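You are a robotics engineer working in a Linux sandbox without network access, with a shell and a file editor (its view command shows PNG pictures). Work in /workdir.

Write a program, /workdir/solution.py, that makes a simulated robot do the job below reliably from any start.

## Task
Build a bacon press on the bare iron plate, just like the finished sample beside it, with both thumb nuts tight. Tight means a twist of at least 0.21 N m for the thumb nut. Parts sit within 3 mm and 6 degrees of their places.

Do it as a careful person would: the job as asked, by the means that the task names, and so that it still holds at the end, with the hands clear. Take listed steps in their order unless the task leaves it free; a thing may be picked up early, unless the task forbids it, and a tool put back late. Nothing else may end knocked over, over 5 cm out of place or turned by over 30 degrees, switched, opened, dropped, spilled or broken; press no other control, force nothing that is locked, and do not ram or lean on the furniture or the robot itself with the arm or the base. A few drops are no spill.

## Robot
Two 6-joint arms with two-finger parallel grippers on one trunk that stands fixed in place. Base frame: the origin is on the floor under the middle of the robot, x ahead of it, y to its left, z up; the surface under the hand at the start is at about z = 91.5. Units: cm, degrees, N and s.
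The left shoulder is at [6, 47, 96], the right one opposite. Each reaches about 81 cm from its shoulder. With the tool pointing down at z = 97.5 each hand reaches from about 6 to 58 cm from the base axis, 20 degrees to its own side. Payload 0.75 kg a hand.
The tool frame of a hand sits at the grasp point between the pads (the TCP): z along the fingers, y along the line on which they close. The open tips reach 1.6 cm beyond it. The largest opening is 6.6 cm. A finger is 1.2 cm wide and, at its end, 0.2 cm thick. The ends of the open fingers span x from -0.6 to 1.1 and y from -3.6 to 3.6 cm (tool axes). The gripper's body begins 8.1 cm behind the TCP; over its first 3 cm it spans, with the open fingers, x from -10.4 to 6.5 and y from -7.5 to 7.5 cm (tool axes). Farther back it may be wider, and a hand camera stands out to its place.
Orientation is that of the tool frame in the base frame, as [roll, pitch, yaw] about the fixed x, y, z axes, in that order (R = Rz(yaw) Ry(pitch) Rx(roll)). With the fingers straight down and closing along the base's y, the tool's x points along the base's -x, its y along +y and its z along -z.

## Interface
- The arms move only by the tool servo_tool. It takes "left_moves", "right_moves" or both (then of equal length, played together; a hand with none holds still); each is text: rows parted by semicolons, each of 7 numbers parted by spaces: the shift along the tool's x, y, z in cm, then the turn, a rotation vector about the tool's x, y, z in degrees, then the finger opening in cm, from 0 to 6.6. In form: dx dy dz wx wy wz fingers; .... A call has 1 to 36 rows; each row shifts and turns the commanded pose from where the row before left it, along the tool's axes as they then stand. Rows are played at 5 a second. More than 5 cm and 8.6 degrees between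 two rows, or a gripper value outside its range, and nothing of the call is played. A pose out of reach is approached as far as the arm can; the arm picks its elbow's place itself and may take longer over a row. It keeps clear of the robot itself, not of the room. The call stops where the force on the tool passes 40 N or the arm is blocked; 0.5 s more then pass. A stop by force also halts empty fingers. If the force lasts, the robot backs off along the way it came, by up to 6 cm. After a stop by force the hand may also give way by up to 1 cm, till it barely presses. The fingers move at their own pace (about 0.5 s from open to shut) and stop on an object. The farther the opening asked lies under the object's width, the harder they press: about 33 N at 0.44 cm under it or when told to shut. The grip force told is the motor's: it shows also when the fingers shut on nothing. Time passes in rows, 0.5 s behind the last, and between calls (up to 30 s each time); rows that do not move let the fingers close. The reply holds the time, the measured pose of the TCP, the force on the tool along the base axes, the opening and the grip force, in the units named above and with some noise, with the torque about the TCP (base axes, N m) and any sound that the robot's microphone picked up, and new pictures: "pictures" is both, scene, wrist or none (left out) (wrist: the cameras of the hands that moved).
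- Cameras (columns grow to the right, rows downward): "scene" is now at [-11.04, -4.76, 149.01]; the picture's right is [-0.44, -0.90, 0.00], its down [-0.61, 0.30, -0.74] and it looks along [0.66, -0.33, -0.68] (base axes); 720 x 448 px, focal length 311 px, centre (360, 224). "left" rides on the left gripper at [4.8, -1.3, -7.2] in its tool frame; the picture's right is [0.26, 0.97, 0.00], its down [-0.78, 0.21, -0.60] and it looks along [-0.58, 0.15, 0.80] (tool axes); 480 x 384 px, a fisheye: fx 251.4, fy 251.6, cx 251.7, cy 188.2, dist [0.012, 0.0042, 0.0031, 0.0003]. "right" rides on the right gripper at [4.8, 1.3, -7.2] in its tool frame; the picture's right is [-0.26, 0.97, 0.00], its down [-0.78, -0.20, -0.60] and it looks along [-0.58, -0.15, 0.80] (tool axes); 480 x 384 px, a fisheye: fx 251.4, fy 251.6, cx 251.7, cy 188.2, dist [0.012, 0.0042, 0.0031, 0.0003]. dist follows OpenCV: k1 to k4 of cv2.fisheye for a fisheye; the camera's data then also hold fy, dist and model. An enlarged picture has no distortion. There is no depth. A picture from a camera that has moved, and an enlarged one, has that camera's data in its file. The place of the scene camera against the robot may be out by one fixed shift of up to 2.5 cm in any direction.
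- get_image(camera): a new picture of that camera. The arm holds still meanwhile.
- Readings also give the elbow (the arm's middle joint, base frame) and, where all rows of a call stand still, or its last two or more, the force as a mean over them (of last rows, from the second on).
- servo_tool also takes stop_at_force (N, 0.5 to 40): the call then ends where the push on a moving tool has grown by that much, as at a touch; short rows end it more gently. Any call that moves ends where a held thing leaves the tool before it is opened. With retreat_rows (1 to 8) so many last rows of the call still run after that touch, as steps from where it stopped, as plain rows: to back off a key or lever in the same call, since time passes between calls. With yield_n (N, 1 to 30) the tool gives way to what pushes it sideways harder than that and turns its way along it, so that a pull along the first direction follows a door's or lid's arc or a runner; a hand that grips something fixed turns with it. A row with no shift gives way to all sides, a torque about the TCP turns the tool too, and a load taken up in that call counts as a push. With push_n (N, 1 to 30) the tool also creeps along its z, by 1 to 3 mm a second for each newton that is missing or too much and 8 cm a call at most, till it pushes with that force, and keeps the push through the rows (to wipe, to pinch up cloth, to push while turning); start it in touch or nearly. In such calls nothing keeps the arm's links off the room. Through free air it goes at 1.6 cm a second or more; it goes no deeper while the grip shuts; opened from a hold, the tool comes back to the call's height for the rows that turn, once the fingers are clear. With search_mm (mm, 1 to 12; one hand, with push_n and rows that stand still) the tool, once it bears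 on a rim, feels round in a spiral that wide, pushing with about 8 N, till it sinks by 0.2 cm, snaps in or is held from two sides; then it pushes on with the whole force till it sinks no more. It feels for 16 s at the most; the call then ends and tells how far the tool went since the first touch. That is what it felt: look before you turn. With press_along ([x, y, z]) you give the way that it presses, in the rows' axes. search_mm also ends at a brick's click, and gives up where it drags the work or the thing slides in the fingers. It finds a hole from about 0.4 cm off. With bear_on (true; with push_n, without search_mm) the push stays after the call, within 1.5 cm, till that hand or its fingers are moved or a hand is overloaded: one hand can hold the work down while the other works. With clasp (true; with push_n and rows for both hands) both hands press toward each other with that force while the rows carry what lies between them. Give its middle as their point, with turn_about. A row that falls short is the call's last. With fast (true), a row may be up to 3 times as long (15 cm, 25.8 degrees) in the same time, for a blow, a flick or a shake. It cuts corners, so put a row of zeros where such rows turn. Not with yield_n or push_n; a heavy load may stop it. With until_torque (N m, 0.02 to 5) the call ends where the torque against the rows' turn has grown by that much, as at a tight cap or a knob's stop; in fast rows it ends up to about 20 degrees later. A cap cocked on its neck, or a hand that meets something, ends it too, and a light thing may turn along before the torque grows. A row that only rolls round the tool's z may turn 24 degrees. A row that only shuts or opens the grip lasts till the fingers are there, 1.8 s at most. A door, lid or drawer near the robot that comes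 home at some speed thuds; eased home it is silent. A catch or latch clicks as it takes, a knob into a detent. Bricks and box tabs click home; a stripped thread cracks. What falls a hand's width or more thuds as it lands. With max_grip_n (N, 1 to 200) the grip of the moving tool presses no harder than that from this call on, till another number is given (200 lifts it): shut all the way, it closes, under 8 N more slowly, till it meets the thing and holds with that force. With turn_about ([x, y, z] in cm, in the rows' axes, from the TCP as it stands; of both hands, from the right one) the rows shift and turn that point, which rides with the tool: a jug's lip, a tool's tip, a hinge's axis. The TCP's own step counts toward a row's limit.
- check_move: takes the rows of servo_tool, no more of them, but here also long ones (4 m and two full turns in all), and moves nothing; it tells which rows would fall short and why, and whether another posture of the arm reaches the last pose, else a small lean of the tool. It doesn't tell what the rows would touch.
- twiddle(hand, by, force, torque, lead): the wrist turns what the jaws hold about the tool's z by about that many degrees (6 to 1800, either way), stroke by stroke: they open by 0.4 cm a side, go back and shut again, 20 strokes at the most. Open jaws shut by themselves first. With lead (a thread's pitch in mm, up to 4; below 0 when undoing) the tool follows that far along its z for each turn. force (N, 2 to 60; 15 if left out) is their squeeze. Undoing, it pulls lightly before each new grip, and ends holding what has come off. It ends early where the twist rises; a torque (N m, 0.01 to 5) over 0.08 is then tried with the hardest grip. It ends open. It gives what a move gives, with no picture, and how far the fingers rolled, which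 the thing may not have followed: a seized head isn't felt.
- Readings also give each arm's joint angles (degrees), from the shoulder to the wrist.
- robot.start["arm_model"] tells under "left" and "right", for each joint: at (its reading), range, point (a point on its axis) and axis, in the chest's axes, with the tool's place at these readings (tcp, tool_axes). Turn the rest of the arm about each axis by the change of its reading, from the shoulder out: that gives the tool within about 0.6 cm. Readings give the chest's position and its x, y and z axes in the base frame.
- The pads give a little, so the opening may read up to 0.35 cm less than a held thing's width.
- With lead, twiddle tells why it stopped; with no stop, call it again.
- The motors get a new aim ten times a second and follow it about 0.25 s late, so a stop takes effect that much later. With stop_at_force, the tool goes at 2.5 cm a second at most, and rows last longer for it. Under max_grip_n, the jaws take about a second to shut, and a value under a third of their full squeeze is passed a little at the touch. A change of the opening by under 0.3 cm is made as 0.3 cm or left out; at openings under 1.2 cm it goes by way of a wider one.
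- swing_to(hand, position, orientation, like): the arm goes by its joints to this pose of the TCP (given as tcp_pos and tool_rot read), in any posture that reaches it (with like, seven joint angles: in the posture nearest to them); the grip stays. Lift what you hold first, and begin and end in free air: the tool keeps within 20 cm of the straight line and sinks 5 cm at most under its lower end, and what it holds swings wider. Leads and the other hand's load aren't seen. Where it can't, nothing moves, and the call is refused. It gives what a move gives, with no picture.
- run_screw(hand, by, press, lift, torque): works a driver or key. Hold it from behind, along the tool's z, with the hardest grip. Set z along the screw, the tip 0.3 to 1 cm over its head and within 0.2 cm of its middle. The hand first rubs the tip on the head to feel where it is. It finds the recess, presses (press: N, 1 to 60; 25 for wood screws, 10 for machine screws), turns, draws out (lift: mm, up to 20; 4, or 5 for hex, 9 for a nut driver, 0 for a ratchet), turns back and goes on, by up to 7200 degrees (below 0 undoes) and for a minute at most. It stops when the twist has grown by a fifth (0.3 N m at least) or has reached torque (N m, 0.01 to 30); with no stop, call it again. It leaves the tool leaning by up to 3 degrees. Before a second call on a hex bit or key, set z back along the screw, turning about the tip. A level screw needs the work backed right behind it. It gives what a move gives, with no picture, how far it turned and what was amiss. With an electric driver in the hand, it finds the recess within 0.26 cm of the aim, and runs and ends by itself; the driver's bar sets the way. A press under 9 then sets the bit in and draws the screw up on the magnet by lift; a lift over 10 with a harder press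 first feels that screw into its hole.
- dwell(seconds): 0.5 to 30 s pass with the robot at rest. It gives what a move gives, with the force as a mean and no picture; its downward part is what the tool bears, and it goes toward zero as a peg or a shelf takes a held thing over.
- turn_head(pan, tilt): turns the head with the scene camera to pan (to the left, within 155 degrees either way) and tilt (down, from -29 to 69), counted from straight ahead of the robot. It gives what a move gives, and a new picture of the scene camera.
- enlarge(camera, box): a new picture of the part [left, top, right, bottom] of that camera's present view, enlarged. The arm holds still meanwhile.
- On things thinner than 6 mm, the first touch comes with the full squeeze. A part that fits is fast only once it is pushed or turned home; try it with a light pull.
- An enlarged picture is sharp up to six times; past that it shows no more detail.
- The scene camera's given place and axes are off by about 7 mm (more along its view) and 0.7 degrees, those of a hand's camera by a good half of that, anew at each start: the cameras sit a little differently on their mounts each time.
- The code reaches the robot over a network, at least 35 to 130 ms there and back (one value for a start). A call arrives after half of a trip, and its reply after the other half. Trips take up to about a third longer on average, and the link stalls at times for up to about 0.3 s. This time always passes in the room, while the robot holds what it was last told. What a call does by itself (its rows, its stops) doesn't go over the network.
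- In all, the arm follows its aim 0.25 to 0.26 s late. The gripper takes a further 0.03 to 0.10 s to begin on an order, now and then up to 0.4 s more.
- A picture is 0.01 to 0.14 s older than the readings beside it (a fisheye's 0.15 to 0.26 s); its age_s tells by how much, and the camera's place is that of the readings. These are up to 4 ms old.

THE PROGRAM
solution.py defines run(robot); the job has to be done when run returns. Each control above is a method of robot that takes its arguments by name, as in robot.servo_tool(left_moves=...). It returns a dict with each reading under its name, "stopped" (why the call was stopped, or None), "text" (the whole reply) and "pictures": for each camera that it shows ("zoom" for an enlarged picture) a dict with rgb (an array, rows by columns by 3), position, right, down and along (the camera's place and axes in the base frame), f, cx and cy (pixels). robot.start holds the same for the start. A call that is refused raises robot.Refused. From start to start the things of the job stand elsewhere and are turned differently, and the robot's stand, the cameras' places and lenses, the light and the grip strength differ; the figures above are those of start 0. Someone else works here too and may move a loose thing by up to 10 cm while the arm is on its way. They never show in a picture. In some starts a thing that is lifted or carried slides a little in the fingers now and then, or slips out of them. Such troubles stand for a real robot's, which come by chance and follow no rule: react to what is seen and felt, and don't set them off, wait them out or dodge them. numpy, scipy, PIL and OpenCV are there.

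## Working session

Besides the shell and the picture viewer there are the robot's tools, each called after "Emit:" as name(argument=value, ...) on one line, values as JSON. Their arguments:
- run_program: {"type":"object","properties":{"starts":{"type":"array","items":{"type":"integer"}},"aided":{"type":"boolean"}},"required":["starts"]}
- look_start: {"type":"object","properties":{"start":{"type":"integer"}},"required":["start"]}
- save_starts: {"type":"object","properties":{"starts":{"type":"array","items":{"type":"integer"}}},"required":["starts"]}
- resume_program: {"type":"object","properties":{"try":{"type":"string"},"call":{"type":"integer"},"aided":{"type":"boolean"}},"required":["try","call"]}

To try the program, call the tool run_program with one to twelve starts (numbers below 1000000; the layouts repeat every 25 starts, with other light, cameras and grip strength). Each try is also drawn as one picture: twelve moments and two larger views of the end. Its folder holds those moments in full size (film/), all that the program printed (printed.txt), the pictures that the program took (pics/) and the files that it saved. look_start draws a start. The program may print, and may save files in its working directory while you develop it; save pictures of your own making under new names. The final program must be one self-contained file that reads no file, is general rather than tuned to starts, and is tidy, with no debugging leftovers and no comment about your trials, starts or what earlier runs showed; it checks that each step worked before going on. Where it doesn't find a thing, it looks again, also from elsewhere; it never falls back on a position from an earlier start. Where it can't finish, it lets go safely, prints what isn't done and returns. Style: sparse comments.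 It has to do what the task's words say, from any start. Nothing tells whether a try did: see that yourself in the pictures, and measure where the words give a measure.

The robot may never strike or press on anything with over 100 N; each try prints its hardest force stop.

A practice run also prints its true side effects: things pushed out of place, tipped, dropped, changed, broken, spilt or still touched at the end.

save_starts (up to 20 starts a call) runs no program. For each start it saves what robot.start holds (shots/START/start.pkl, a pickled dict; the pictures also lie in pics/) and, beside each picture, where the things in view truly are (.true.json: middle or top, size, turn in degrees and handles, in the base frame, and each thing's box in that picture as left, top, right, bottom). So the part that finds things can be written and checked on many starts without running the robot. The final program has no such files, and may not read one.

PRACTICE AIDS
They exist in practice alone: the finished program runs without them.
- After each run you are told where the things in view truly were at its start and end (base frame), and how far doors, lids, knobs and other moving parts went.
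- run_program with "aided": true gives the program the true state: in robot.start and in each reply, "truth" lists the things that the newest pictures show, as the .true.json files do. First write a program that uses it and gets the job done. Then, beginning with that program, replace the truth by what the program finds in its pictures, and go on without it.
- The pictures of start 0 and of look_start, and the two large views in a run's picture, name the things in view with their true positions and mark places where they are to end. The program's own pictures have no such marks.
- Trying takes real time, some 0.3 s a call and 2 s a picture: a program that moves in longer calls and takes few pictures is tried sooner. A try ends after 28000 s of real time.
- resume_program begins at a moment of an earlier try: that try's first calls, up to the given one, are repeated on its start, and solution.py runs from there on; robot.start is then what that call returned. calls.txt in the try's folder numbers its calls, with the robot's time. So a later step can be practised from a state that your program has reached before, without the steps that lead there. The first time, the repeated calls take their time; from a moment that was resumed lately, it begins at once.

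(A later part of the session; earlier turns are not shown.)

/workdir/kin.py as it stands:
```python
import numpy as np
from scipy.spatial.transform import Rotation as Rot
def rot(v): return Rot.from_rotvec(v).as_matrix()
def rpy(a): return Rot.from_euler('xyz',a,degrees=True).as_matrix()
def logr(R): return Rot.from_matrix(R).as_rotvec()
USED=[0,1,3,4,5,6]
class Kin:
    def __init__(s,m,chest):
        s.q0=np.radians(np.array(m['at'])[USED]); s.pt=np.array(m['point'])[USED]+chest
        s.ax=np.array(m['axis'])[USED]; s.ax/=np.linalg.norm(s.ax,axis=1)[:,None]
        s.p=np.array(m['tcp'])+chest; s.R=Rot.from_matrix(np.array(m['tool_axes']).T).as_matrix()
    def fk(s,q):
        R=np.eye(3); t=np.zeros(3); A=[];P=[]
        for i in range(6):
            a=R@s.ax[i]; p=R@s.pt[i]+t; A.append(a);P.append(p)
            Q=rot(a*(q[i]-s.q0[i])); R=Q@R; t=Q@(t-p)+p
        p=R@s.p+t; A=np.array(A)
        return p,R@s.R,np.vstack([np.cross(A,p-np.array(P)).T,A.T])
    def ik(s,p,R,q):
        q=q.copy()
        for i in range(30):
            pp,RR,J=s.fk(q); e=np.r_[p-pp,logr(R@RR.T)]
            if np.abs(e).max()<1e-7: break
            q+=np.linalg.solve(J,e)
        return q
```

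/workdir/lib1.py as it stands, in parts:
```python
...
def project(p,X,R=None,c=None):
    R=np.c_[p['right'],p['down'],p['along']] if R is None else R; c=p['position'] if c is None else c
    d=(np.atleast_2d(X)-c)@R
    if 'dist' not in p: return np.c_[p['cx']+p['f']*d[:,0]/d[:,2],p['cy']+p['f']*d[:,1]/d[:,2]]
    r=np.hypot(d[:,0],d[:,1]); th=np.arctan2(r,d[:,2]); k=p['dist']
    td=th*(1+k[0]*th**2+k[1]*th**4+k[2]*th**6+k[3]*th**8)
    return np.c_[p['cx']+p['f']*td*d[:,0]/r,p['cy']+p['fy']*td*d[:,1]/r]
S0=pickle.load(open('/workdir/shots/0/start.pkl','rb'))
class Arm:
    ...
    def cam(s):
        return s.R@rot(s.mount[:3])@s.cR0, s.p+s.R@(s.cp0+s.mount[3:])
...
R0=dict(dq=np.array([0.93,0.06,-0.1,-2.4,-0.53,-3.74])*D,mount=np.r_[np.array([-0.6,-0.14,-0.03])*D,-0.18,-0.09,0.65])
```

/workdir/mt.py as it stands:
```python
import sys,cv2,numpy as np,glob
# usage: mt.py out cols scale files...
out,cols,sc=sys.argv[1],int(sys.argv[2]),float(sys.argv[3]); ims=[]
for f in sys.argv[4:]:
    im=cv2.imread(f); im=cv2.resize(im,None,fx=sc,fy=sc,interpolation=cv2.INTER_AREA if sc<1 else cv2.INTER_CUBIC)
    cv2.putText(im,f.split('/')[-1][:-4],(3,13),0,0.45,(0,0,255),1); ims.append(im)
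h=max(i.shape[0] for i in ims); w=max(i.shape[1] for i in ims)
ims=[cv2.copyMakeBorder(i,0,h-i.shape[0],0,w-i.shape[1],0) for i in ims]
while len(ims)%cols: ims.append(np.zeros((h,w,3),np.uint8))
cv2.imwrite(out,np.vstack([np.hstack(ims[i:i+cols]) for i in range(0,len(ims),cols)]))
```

Emit:
run_program(starts=[0], aided=true)

```text
start 0: the program ran to its end; ended at 48 s after 46 calls; force stops 0; side effects: none; picture: runs/007_start0/film.png
truly, at the start (base frame, cm): bacon press plate middle [43.5, -14.9, 96.9], turned -96.0 degrees; press weight middle [44.0, 5.0, 92.1], turned -83.0 degrees; copper heat shield middle [34.7, 2.7, 92.0], turned -102.0 degrees; walnut grip middle [47.5, -32.3, 92.5], turned -88.0 degrees; steel spacer middle [40.0, -38.7, 93.2], turned 83.0 degrees; brass ferrule middle [51.5, -44.5, 92.3], turned -129.0 degrees; steel spacer middle [39.4, -27.7, 93.2], turned -180.0 degrees; brass ferrule middle [59.8, -34.3, 92.3], turned 13.0 degrees; thumb nut middle [33.8, -9.4, 92.2], turned -110.0 degrees; thumb nut middle [33.6, -24.9, 92.2], turned -91.0 degrees
truly, at the end (base frame, cm): bacon press plate middle [43.5, -14.9, 96.9], turned -96.0 degrees; press weight middle [44.0, 5.0, 92.1], turned -83.0 degrees; copper heat shield middle [34.7, 2.7, 92.0], turned -102.0 degrees; walnut grip middle [47.5, -32.3, 92.5], turned -88.0 degrees; steel spacer middle [40.0, -38.7, 93.2], turned 83.0 degrees; brass ferrule middle [51.5, -44.5, 92.3], turned -129.0 degrees; steel spacer middle [39.4, -27.7, 93.2], turned -180.0 degrees; brass ferrule middle [59.8, -34.3, 92.3], turned 13.0 degrees; thumb nut middle [33.8, -9.4, 92.2], turned -110.0 degrees; thumb nut middle [33.6, -24.9, 92.2], turned -91.0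 degrees; finished sample press middle [56.5, 2.5, 97.1], turned -90.0 degrees; serving platter middle [78.0, -6.0, 92.9], turned -90.0 degrees
.02 -0.01 -0.32 -0.12] sg [ 1.   1.  -1.   0.1  1.   1. ] F [-16.4 -12.9  -9.9] w 6.6 0.1  3.1
r 35.7 to [ 42.  -15.5 107. ] err [-0.05  0.04  0.12] [-0.15  0.06 -0.02] qe [ 0.11  0.2  -0.57 -0.07  0.52  0.11] sg [ 1.   -1.   -0.6   0.09  1.    0.6 ] F [-1.8 -3.1 -6.8] w 6.6 0.1  3.2
r 36.7 to [ 42.  -15.5 107. ] err [0.02 0.09 0.13] [ 0.04 -0.15 -0.01] qe [ 0.1   0.17 -0.54 -0.07  0.24  0.1 ] sg [-1.   -1.    1.    0.35 -1.    0.03] F [11.6 10.1  7.1] w 6.6 0.1  2.2
r 37.7 to [ 42.  -15.5 107. ] err [ 0.06  0.05 -0.23] [-0.16  0.06  0.01] qe [ 0.03  0.23  0.07 -0.08 -0.15  0.  ] sg [-1.   -1.    1.    0.5  -1.   -0.27] F [16.5 14.3  8.2] w 6.6 0.0  3.0
r 39.8 to [ 43.  -19.4 106. ] err [ 0.15 -0.03 -0.25] [-0.1  -0.05 -0.08] qe [-0.1   0.19  0.2  -0.11 -0.36 -0.04] sg [-1.   -1.    1.    0.05 -1.   -1.  ] F [16.8 13.   6.8] w 6.6 0.1  3.5
r 40.8 to [ 43.  -19.4 106. ] err [-0.02 -0.    0.1 ] [0.14 0.12 0.3 ] qe [-0.07  0.01 -0.21  0.19  0.21 -0.34] sg [ 1.   -1.   -1.    1.    1.   -0.56] F [-0.7 -0.9 -6.8] w 6.6 0.2  3.3
r 41.9 to [ 43.  -19.4 106. ] err [ 0.06  0.01 -0.23] [-0.08 -0.28 -0.16] qe [ 0.06 -0.09  0.59 -0.23 -0.67  0.19] sg [ 1.  -0.6  1.  -1.  -1.   1. ] F [16.3 10.1  7.3] w 6.6 0.1  3.0
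r 42.9 to [ 43.  -19.4 106. ] err [ 0.03 -0.1   0.06] [0.06 0.07 0.2 ] qe [-0.16 -0.03 -0.07  0.09  0.13 -0.35] sg [-1.  1. -1.  1.  1. -1.] F [-10.5  -6.1  -7.4] w 6.6 0.1  2.2
r 45.4 to [ 43.5 -15.  106. ] err [-0.01 -0.01  0.16] [-0.   -0.25 -0.08] qe [ 0.06 -0.13 -0.08 -0.17  0.02  0.1 ] sg [ 1.  1. -1. -1.  1. -1.] F [-16.9 -14.3 -10.3] w 6.6 0.0  4.3
r 46.3 to [ 43.5 -15.  106. ] err [-0.03 -0.    0.08] [-0.08 -0.14 -0.08] qe [ 0.08 -0.06 -0.07 -0.16  0.07  0.13] sg [-1.    1.    1.    1.    0.58 -0.6 ] F [1.1 2.1 5.5] w 6.6 0.1  2.8
clock: 47.8
left_tcp_pos: [30.07, 46.95, 119.43]
left_tool_rot: [179.7, -0.5, 179.9]
left_force: [0.1, 0.5, -0.2]
left_ft_torque: [-0.01, 0.02, -0.02]
left_gripper_width: 6.6
left_grasp_force: 0.1
left_joint angles: [0.4, -16.5, 0.0, 81.0, -0.3, 116.1, 0.1]
left_elbow: [3.19, 47.01, 126.5]
right_tcp_pos: [40.33, -24.56, 108.51]
right_tool_rot: [179.9, -2.4, -149.4]
right_force: [14.6, 10.6, 7.4]
right_ft_torque: [-0.14, 0.38, 0.06]
right_gripper_width: 6.6
right_grasp_force: 0.1
right_joint angles: [33.1, 12.2, 0.0, 69.3, 0.2, 100.8, 2.5]
right_elbow: [16.19, -40.4, 124.08]
chest position: [-0.01, -0.01, 95.99]
chest axes: [[1.0, 0.0, 0.0], [0.0, 1.0, 0.0], [0.0, 0.0, 1.0]]
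head pan, tilt: [-26.2, 42.6] 2.175529956817627
```

```bash
cd /workdir; cat runs/007_start0/printed.txt | cut -c1-220|head -45; ls runs/007_start0/pics | grep png | tr '\n' ' '; python3 mt.py pics/m.png 4 1 runs/007_start0/pics/*zoom.png
```

```text
r 2.2 to [ 40.  -38.7 108. ] err [ 0.1  -0.05 -0.05] [ 0.35 -0.09  0.01] qe [-0.3   0.04  0.05  0.32 -0.25 -0.29] sg [-1.  1.  1.  1. -1. -1.] F [1.  0.5 5.9] w 6.6 0.1  3.0
r 3.6 to [ 40.  -38.7  99. ] err [-0.09  0.1   0.25] [-0.16  0.28 -0.02] qe [ 0.24 -0.03 -0.45 -0.09  0.79  0.28] sg [ 1.  1.  1. -1. -1.  1.] F [ 1.5 -0.5  6.1] w 6.6 0.2  4.2
r 4.6 to [ 40.  -38.7  99. ] err [-0.08 -0.01 -0.03] [-0.14  0.19  0.  ] qe [ 0.07  0.    0.06 -0.09  0.16  0.08] sg [-1.    0.6   1.   -0.45 -1.   -1.  ] F [4.4 1.7 4.2] w 6.6 0.1  2.6
r 5.5 to [ 40.  -38.7  99. ] err [ 0.03 -0.08 -0.02] [ 0.01 -0.07  0.01] qe [-0.13 -0.03  0.08 -0.01 -0.13 -0.15] sg [-1.    0.36 -1.    0.1  -1.   -0.6 ] F [-6.3  0.  -4.5] w 6.6 0.1  2.7
r 6.5 to [ 40.  -38.7  99. ] err [0.05 0.07 0.02] [ 0.03 -0.18  0.12] qe [ 0.1  -0.01 -0.02 -0.01 -0.15 -0.01] sg [ 1.    0.23 -1.    0.09  1.    0.08] F [-5.7 -1.3 -5.7] w 6.6 0.1  2.9
r 7.8 grip 2.0 at [ 40.07 -38.62  99.05] F [-2.2 -0.9 -3.3] w 1.98 0.0 
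r 8.8 grip 0 at [ 40.08 -38.62  99.07] F [-0.2 -0.2 -2. ] w 0.0 25.9 
r 10.1 grip 6.6 at [ 40.1  -38.62  99.09] F [-0.4  0.1 -2.3] w 6.6 0.0 
r 11.9 to [ 51.5 -44.5 102. ] err [-0.05 -0.15 -0.26] [ 0.22 -0.03 -0.  ] qe [-0.28 -0.14  0.71  0.22 -0.61 -0.28] sg [-1.    1.   -1.    0.02  1.    1.  ] F [-16.4   0.   -6. ] w 6.6 0.1  2.7
r 13.1 to [ 51.5 -44.5  97.5] err [-0.08  0.13 -0.03] [0.14 0.25 0.2 ] qe [ 0.1   0.04 -0.01  0.16  0.21 -0.13] sg [ 1.  1.  1. -1. -1.  1.] F [2.2 0.  5.2] w 6.6 0.0  2.5
r 14.1 to [ 51.5 -44.5  97.5] err [-0.01  0.03 -0.08] [-0.04  0.03 -0.18] qe [ 0.06  0.04  0.09 -0.04 -0.1   0.25] sg [-1.  -1.   0.6 -1.  -1.   0.6] F [10.7  0.1  0.7] w 6.6 0.0  1.3
r 17.7 to [ 47.5 -32.3 102. ] err [-0.08  0.25 -0.07] [-0.07  0.02 -0.02] qe [ 0.36  0.05  0.06 -0.05 -0.07  0.38] sg [ 1. -1. -1. -0.  1. -1.] F [ 1.9  0.2 -6.6] w 6.6 0.1  4.8
r 18.9 to [ 47.5 -32.3  98. ] err [ 0.11 -0.06  0.01] [0.05 0.04 0.08] qe [-0.16  0.18 -0.28  0.06  0.12 -0.25] sg [-1.    1.    1.    0.13 -1.   -1.  ] F [2.2 0.3 4.6] w 6.6 0.0  3.7
r 19.9 to [ 47.5 -32.3  98. ] err [ 0.05 -0.03 -0.13] [-0.05  0.04  0.09] qe [-0.05  0.14  0.04 -0.03 -0.13 -0.13] sg [ 1.   -1.    1.   -0.17 -1.    1.  ] F [10.5  1.9 -1.8] w 6.6 0.1  3.0
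r 20.9 to [ 47.5 -32.3  98. ] err [-0.04  0.06 -0.03] [-0.04  0.04  0.08] qe [ 0.1   0.    0.06 -0.03 -0.01  0.02] sg [ 1.   -1.    0.57  0.01  1.    0.6 ] F [13.1  2.8 -1.2] w 6.6 0.1  3.0
r 21.9 to [ 47.5 -32.3  98. ] err [-0.05  0.02 -0.01] [-0.03  0.13 -0.12] qe [0.05 0.01 0.   0.01 0.12 0.16] sg [-1.   -0.6  -1.    0.12  0.6   0.3 ] F [ 1.7  2.  -3.3] w 6.6 0.2  2.8
r 23.2 to [ 47.45 -32.28 102.99] err [ 0.17  0.02 -0.05] [-0.03 -0.11 -0.28] qe [-0.01  0.29 -0.33 -0.07 -0.05  0.27] sg [-0.36 -1.   -1.    0.01  1.   -0.18] F [-2.  -0.3 -7.4] w 6.6 0.2  1.4
r 25.9 to [ 33.6 -24.9 102. ] err [-0.05 -0.11  0.28] [ 0.22 -0.43 -0.23] qe [-0.04 -0.58  0.16 -0.1  -0.04  0.21] sg [ 1. -1.  1.  1. -1.  1.] F [11.9  7.7  4.3] w 6.6 0.0  4.3
r 27.1 to [ 33.6 -24.9  97.5] err [ 0.01  0.1  -0.02] [ 0.11 -0.25 -0.08] qe [ 0.16 -0.03  0.08 -0.08 -0.31  0.26] sg [ 1.  1.  1.  1. -1. -1.] F [1.7 0.5 5.5] w 6.6 0.1  1.7
r 28.1 to [ 33.6 -24.9  97.5] err [-0.04 -0.02  0.08] [-0.26  0.02  0.  ] qe [ 0.11 -0.01 -0.14 -0.19  0.33  0.16] sg [-1.   0.6 -1.   0.6  1.  -1. ] F [-5.3 -4.  -2.7] w 6.6 0.1  1.5
r 29.1 to [ 33.6 -24.9  97.5] err [-0.02 -0.07 -0.13] [-0.08 -0.11  0.13] qe [ 0.   -0.06  0.33 -0.14 -0.31 -0.09] sg [-1.    0.36  1.    1.   -1.   -1.  ] F [4.1 3.6 3.2] w 6.6 0.1  1.6
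r 30.1 to [ 33.6 -24.9  97.5] err [ 0.   -0.05  0.04] [-0.17  0.07  0.1 ] qe [-0.02  0.03 -0.1  -0.1   0.24 -0.1 ] sg [-0.6   1.   -1.    1.    1.   -0.44] F [-9.5 -6.8 -3.2] w 6.6 0.1  2.0
r 31.6 to [ 33.6  -24.95 106.54] err [-0.1  -0.12  0.28] [ 0.23 -0.23 -0.21] qe [-0.07 -0.5   0.05  0.04  0.12  0.14] sg [-0.1  -1.   -1.    0.22  1.    0.01] F [ 0.4  0.  -7.9] w 6.6 0.1  1.7
r 33.4 to [ 38. -20. 107.] err [-0.   -0.04 -0.12] [-0.31  0.25 -0.19] qe [-0.    0.21 -0.07 -0.07  0.24  0.18] sg [ 1.  1. -1. -0.  1.  1.] F [-10.3  -9.4  -7.9] w 6.6 0.1  3.0
r 34.8 to [ 42.  -15.5 107. ] err [ 0.18  0.03 -0.22] [ 0.03 -0.05  0.01] qe [-0.11  0.25  0.02 -0.01 -0.32 -0.12] sg [ 1.   1.  -1.   0.1  1.   1. ] F [-16.4 -12.9  -9.9] w 6.6 0.1  3.1
r 35.7 to [ 42.  -15.5 107. ] err [-0.05  0.04  0.12] [-0.15  0.06 -0.02] qe [ 0.11  0.2  -0.57 -0.07  0.52  0.11] sg [ 1.   -1.   -0.6   0.09  1.    0.6 ] F [-1.8 -3.1 -6.8] w 6.6 0.1  3.2
r 36.7 to [ 42.  -15.5 107. ] err [0.02 0.09 0.13] [ 0.04 -0.15 -0.01] qe [ 0.1   0.17 -0.54 -0.07  0.24  0.1 ] sg [-1.   -1.    1.    0.35 -1.    0.03] F [11.6 10.1  7.1] w 6.6 0.1  2.2
r 37.7 to [ 42.  -15.5 107. ] err [ 0.06  0.05 -0.23] [-0.16  0.06  0.01] qe [ 0.03  0.23  0.07 -0.08 -0.15  0.  ] sg [-1.   -1.    1.    0.5  -1.   -0.27] F [16.5 14.3  8.2] w 6.6 0.0  3.0
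r 39.8 to [ 43.  -19.4 106. ] err [ 0.15 -0.03 -0.25] [-0.1  -0.05 -0.08] qe [-0.1   0.19  0.2  -0.11 -0.36 -0.04] sg [-1.   -1.    1.    0.05 -1.   -1.  ] F [16.8 13.   6.8] w 6.6 0.1  3.5
r 40.8 to [ 43.  -19.4 106. ] err [-0.02 -0.    0.1 ] [0.14 0.12 0.3 ] qe [-0.07  0.01 -0.21  0.19  0.21 -0.34] sg [ 1.   -1.   -1.    1.    1.   -0.56] F [-0.7 -0.9 -6.8] w 6.6 0.2  3.3
r 41.9 to [ 43.  -19.4 106. ] err [ 0.06  0.01 -0.23] [-0.08 -0.28 -0.16] qe [ 0.06 -0.09  0.59 -0.23 -0.67  0.19] sg [ 1.  -0.6  1.  -1.  -1.   1. ] F [16.3 10.1  7.3] w 6.6 0.1  3.0
r 42.9 to [ 43.  -19.4 106. ] err [ 0.03 -0.1   0.06] [0.06 0.07 0.2 ] qe [-0.16 -0.03 -0.07  0.09  0.13 -0.35] sg [-1.  1. -1.  1.  1. -1.] F [-10.5  -6.1  -7.4] w 6.6 0.1  2.2
r 45.4 to [ 43.5 -15.  106. ] err [-0.01 -0.01  0.16] [-0.   -0.25 -0.08] qe [ 0.06 -0.13 -0.08 -0.17  0.02  0.1 ] sg [ 1.  1. -1. -1.  1. -1.] F [-16.9 -14.3 -10.3] w 6.6 0.0  4.3
r 46.3 to [ 43.5 -15.  106. ] err [-0.03 -0.    0.08] [-0.08 -0.14 -0.08] qe [ 0.08 -0.06 -0.07 -0.16  0.07  0.13] sg [-1.    1.    1.    1.    0.58 -0.6 ] F [1.1 2.1 5.5] w 6.6 0.1  2.8
clock: 47.8
left_tcp_pos: [30.07, 46.95, 119.43]
left_tool_rot: [179.7, -0.5, 179.9]
left_force: [0.1, 0.5, -0.2]
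left_ft_torque: [-0.01, 0.02, -0.02]
left_gripper_width: 6.6
left_grasp_force: 0.1
left_joint angles: [0.4, -16.5, 0.0, 81.0, -0.3, 116.1, 0.1]
left_elbow: [3.19, 47.01, 126.5]
right_tcp_pos: [40.33, -24.56, 108.51]
right_tool_rot: [179.9, -2.4, -149.4]
000_left.png 000_right.png 000_scene.png 002_right.png 003_right.png 004_right.png 006_right.png 007_zoom.png 008_zoom.png 009_zoom.png 011_zoom.png 013_zoom.png 019_zoom.png 022_right.png 023_right.png 024_right.png 025_right.png 026_zoom.png 035_zoom.png 038_right.png 040_right.png 041_right.png 042_right.png 043_zoom.png 044_right.png 046_right.png 047_right.png 048_right.png 049_zoom.png 050_right.png 052_right.png 053_zoom.png 
```

View /workdir/pics/m.png

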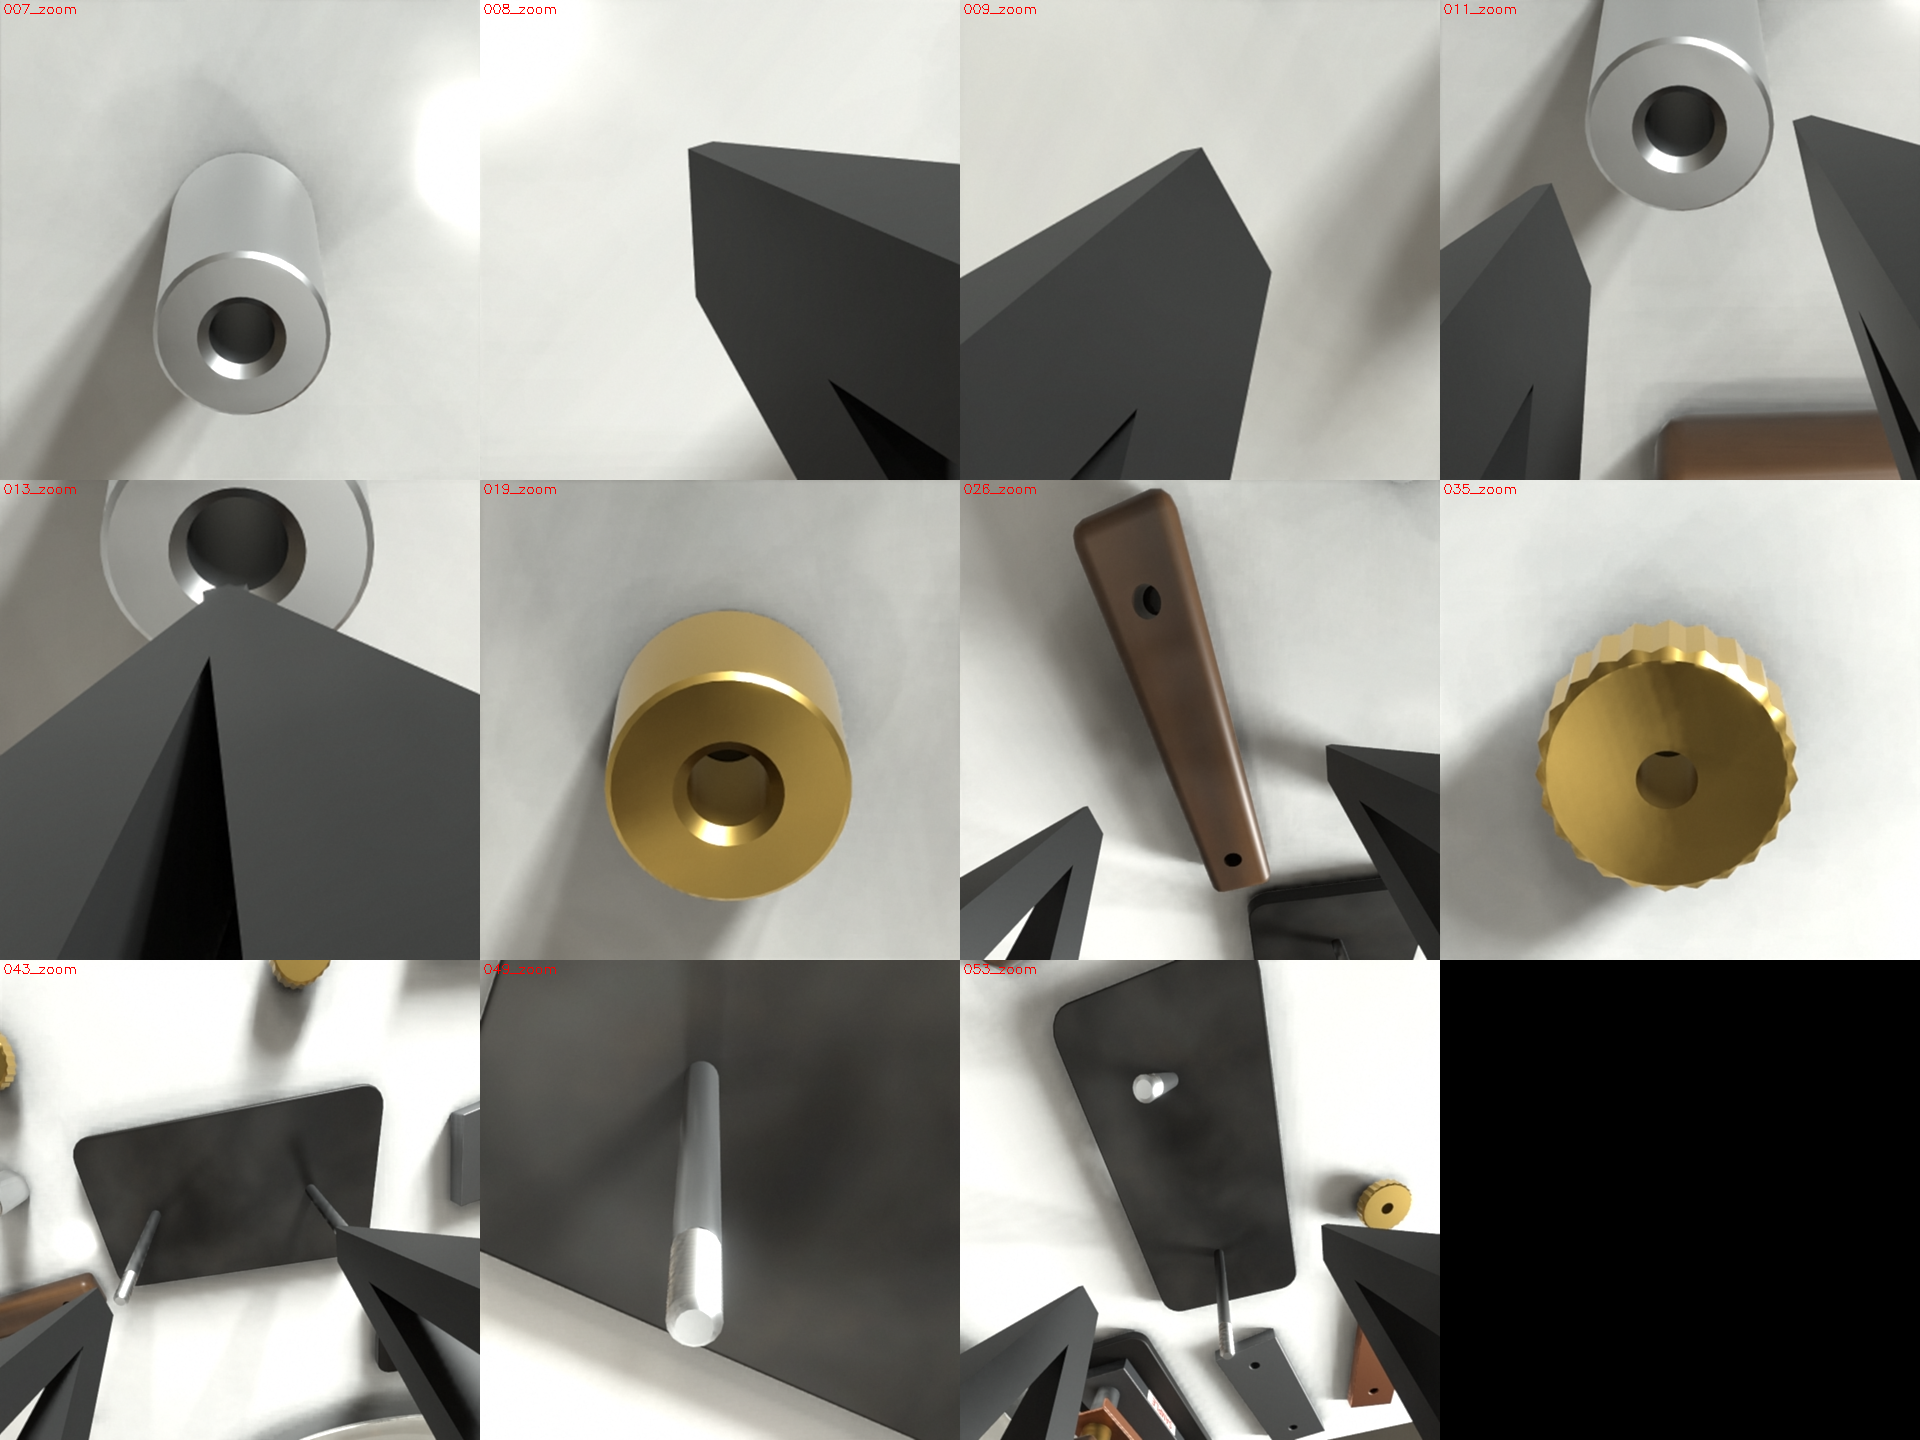

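```bash
cd /workdir; cat > an4.py <<'E'
from lib1 import *
from scipy.optimize import least_squares
L=pickle.load(open('runs/007_start0/log.pkl','rb'))
Z=[r for n,k,r in L if n=='enlarge']
class Rb: start=S0
A=Arm(Rb,'right',**R0)
Rc=rot(A.mount[:3])@A.cR0; c=A.cp0+A.mount[3:]
pts=[(1,3.3,0,(208,149)),(1,3.3,1,(216,297)),(2,-3.3,0,(242,148)),(2,-3.3,1,(311,272)),(3,-.99,0,(111,183)),(3,-.99,1,(151,286)),(3,.99,0,(353,121)),(3,.99,1,(377,229))]
def f(x):
    o=[]
    for i,y,j,u in pts:
        X=np.array([x[2*j],y+x[4]+np.sign(y)*x[5],x[2*j+1]]); o.append(project(Z[i]['pictures']['zoom'],rot(x[6:9])@X,Rc,c)[0]-u)
    return np.r_[np.concatenate(o),x[6:9]*100]
r=least_squares(f,[1,1.6,0,1.6,0,0,0,0,0]); print(r.x[:6],r.x[6:]/D,r.fun)
for z in Z: p=z['pictures']['zoom']; print(p['f'],p['cx'],p['cy'])
print([k['box'] for n,k,r in L if n=='enlarge'])
E
python3 an4.py
```

```text
[ 0.79  1.55 -0.2   1.56  0.05 -0.02] [ 0.09 -0.   -0.26] [-0.83  0.32  0.4  -1.05 -0.67 -0.15  0.24 -0.21  0.26 -0.36 -0.12 -0.86 -0.47  0.59  1.55  1.93  0.15 -0.   -0.45]
1086.8 257.8 558.6
1430.9 -290.3 549.9
1504.1 780.8 300.1
1154.9 258.1 367.2
1678.7 265.5 419.8
1390.6 256.1 602.6
337.1 248.3 360.0
1102.1 243.2 537.7
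336.6 218.4 361.3
1084.3 243.4 567.3
337.3 243.7 359.6
[[198, 70, 298, 170], [302, 104, 372, 174], [132, 144, 202, 214], [198, 112, 298, 212], [213, 127, 283, 197], [209, 86, 289, 166], [118, 0, 378, 260], [201, 75, 301, 175], [131, 0, 391, 260], [201, 68, 301, 168], [120, 0, 380, 260]]
```

```bash
cd /workdir; cat > an5.py <<'E'
from lib1 import *
import cv2
L=pickle.load(open('runs/007_start0/log.pkl','rb'))
Z=[r for n,k,r in L if n=='enlarge']
class Rb: start=S0
A=Arm(Rb,'right',**R0)
def rect(r,c,z,half,S,yaw=0):
    A.p,A.R,_=A.K.fk(r['_q']+A.dq); p=r['pictures']['zoom']
    g=np.meshgrid(np.arange(-half[0],half[0],1/S),np.arange(half[1],-half[1],-1/S))
    X=np.stack([g[0],g[1],0*g[0]],-1).reshape(-1,3)@rot([0,0,yaw*D]).T+[c[0],c[1],z]
    U=project(p,X,*A.cam()).astype(np.float32).reshape(g[0].shape+(2,))
    im=cv2.remap(p['rgb'],U[...,0],U[...,1],cv2.INTER_CUBIC)
    for i in range(-int(half[0]),int(half[0])+1):
        for j in range(-int(half[1]),int(half[1])+1): cv2.drawMarker(im,(int((i+half[0])*S),int((half[1]-j)*S)),(255,0,0),0,5)
    return im
a=np.hstack([rect(Z[0],(40,-38.7),94.9,(2,2),100),rect(Z[5],(51.5,-44.5),93.1,(2,2),100),rect(Z[7],(33.6,-24.9),93,(2,2),100),rect(Z[9],(43,-19.4),102.4,(2,2),100)])
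b=rect(Z[6],(47.5,-32.3),93.5,(8,2),100,-88)
c=np.hstack([rect(Z[10],(43.5,-14.9),92.7,(10,6),40,-96),rect(Z[8],(43.5,-14.9),92.7,(10,6),40,-96)])
cv2.imwrite('pics/m.png',np.vstack([a,b,c])[...,::-1])
E
python3 an5.py
```

```text
(no output)
```

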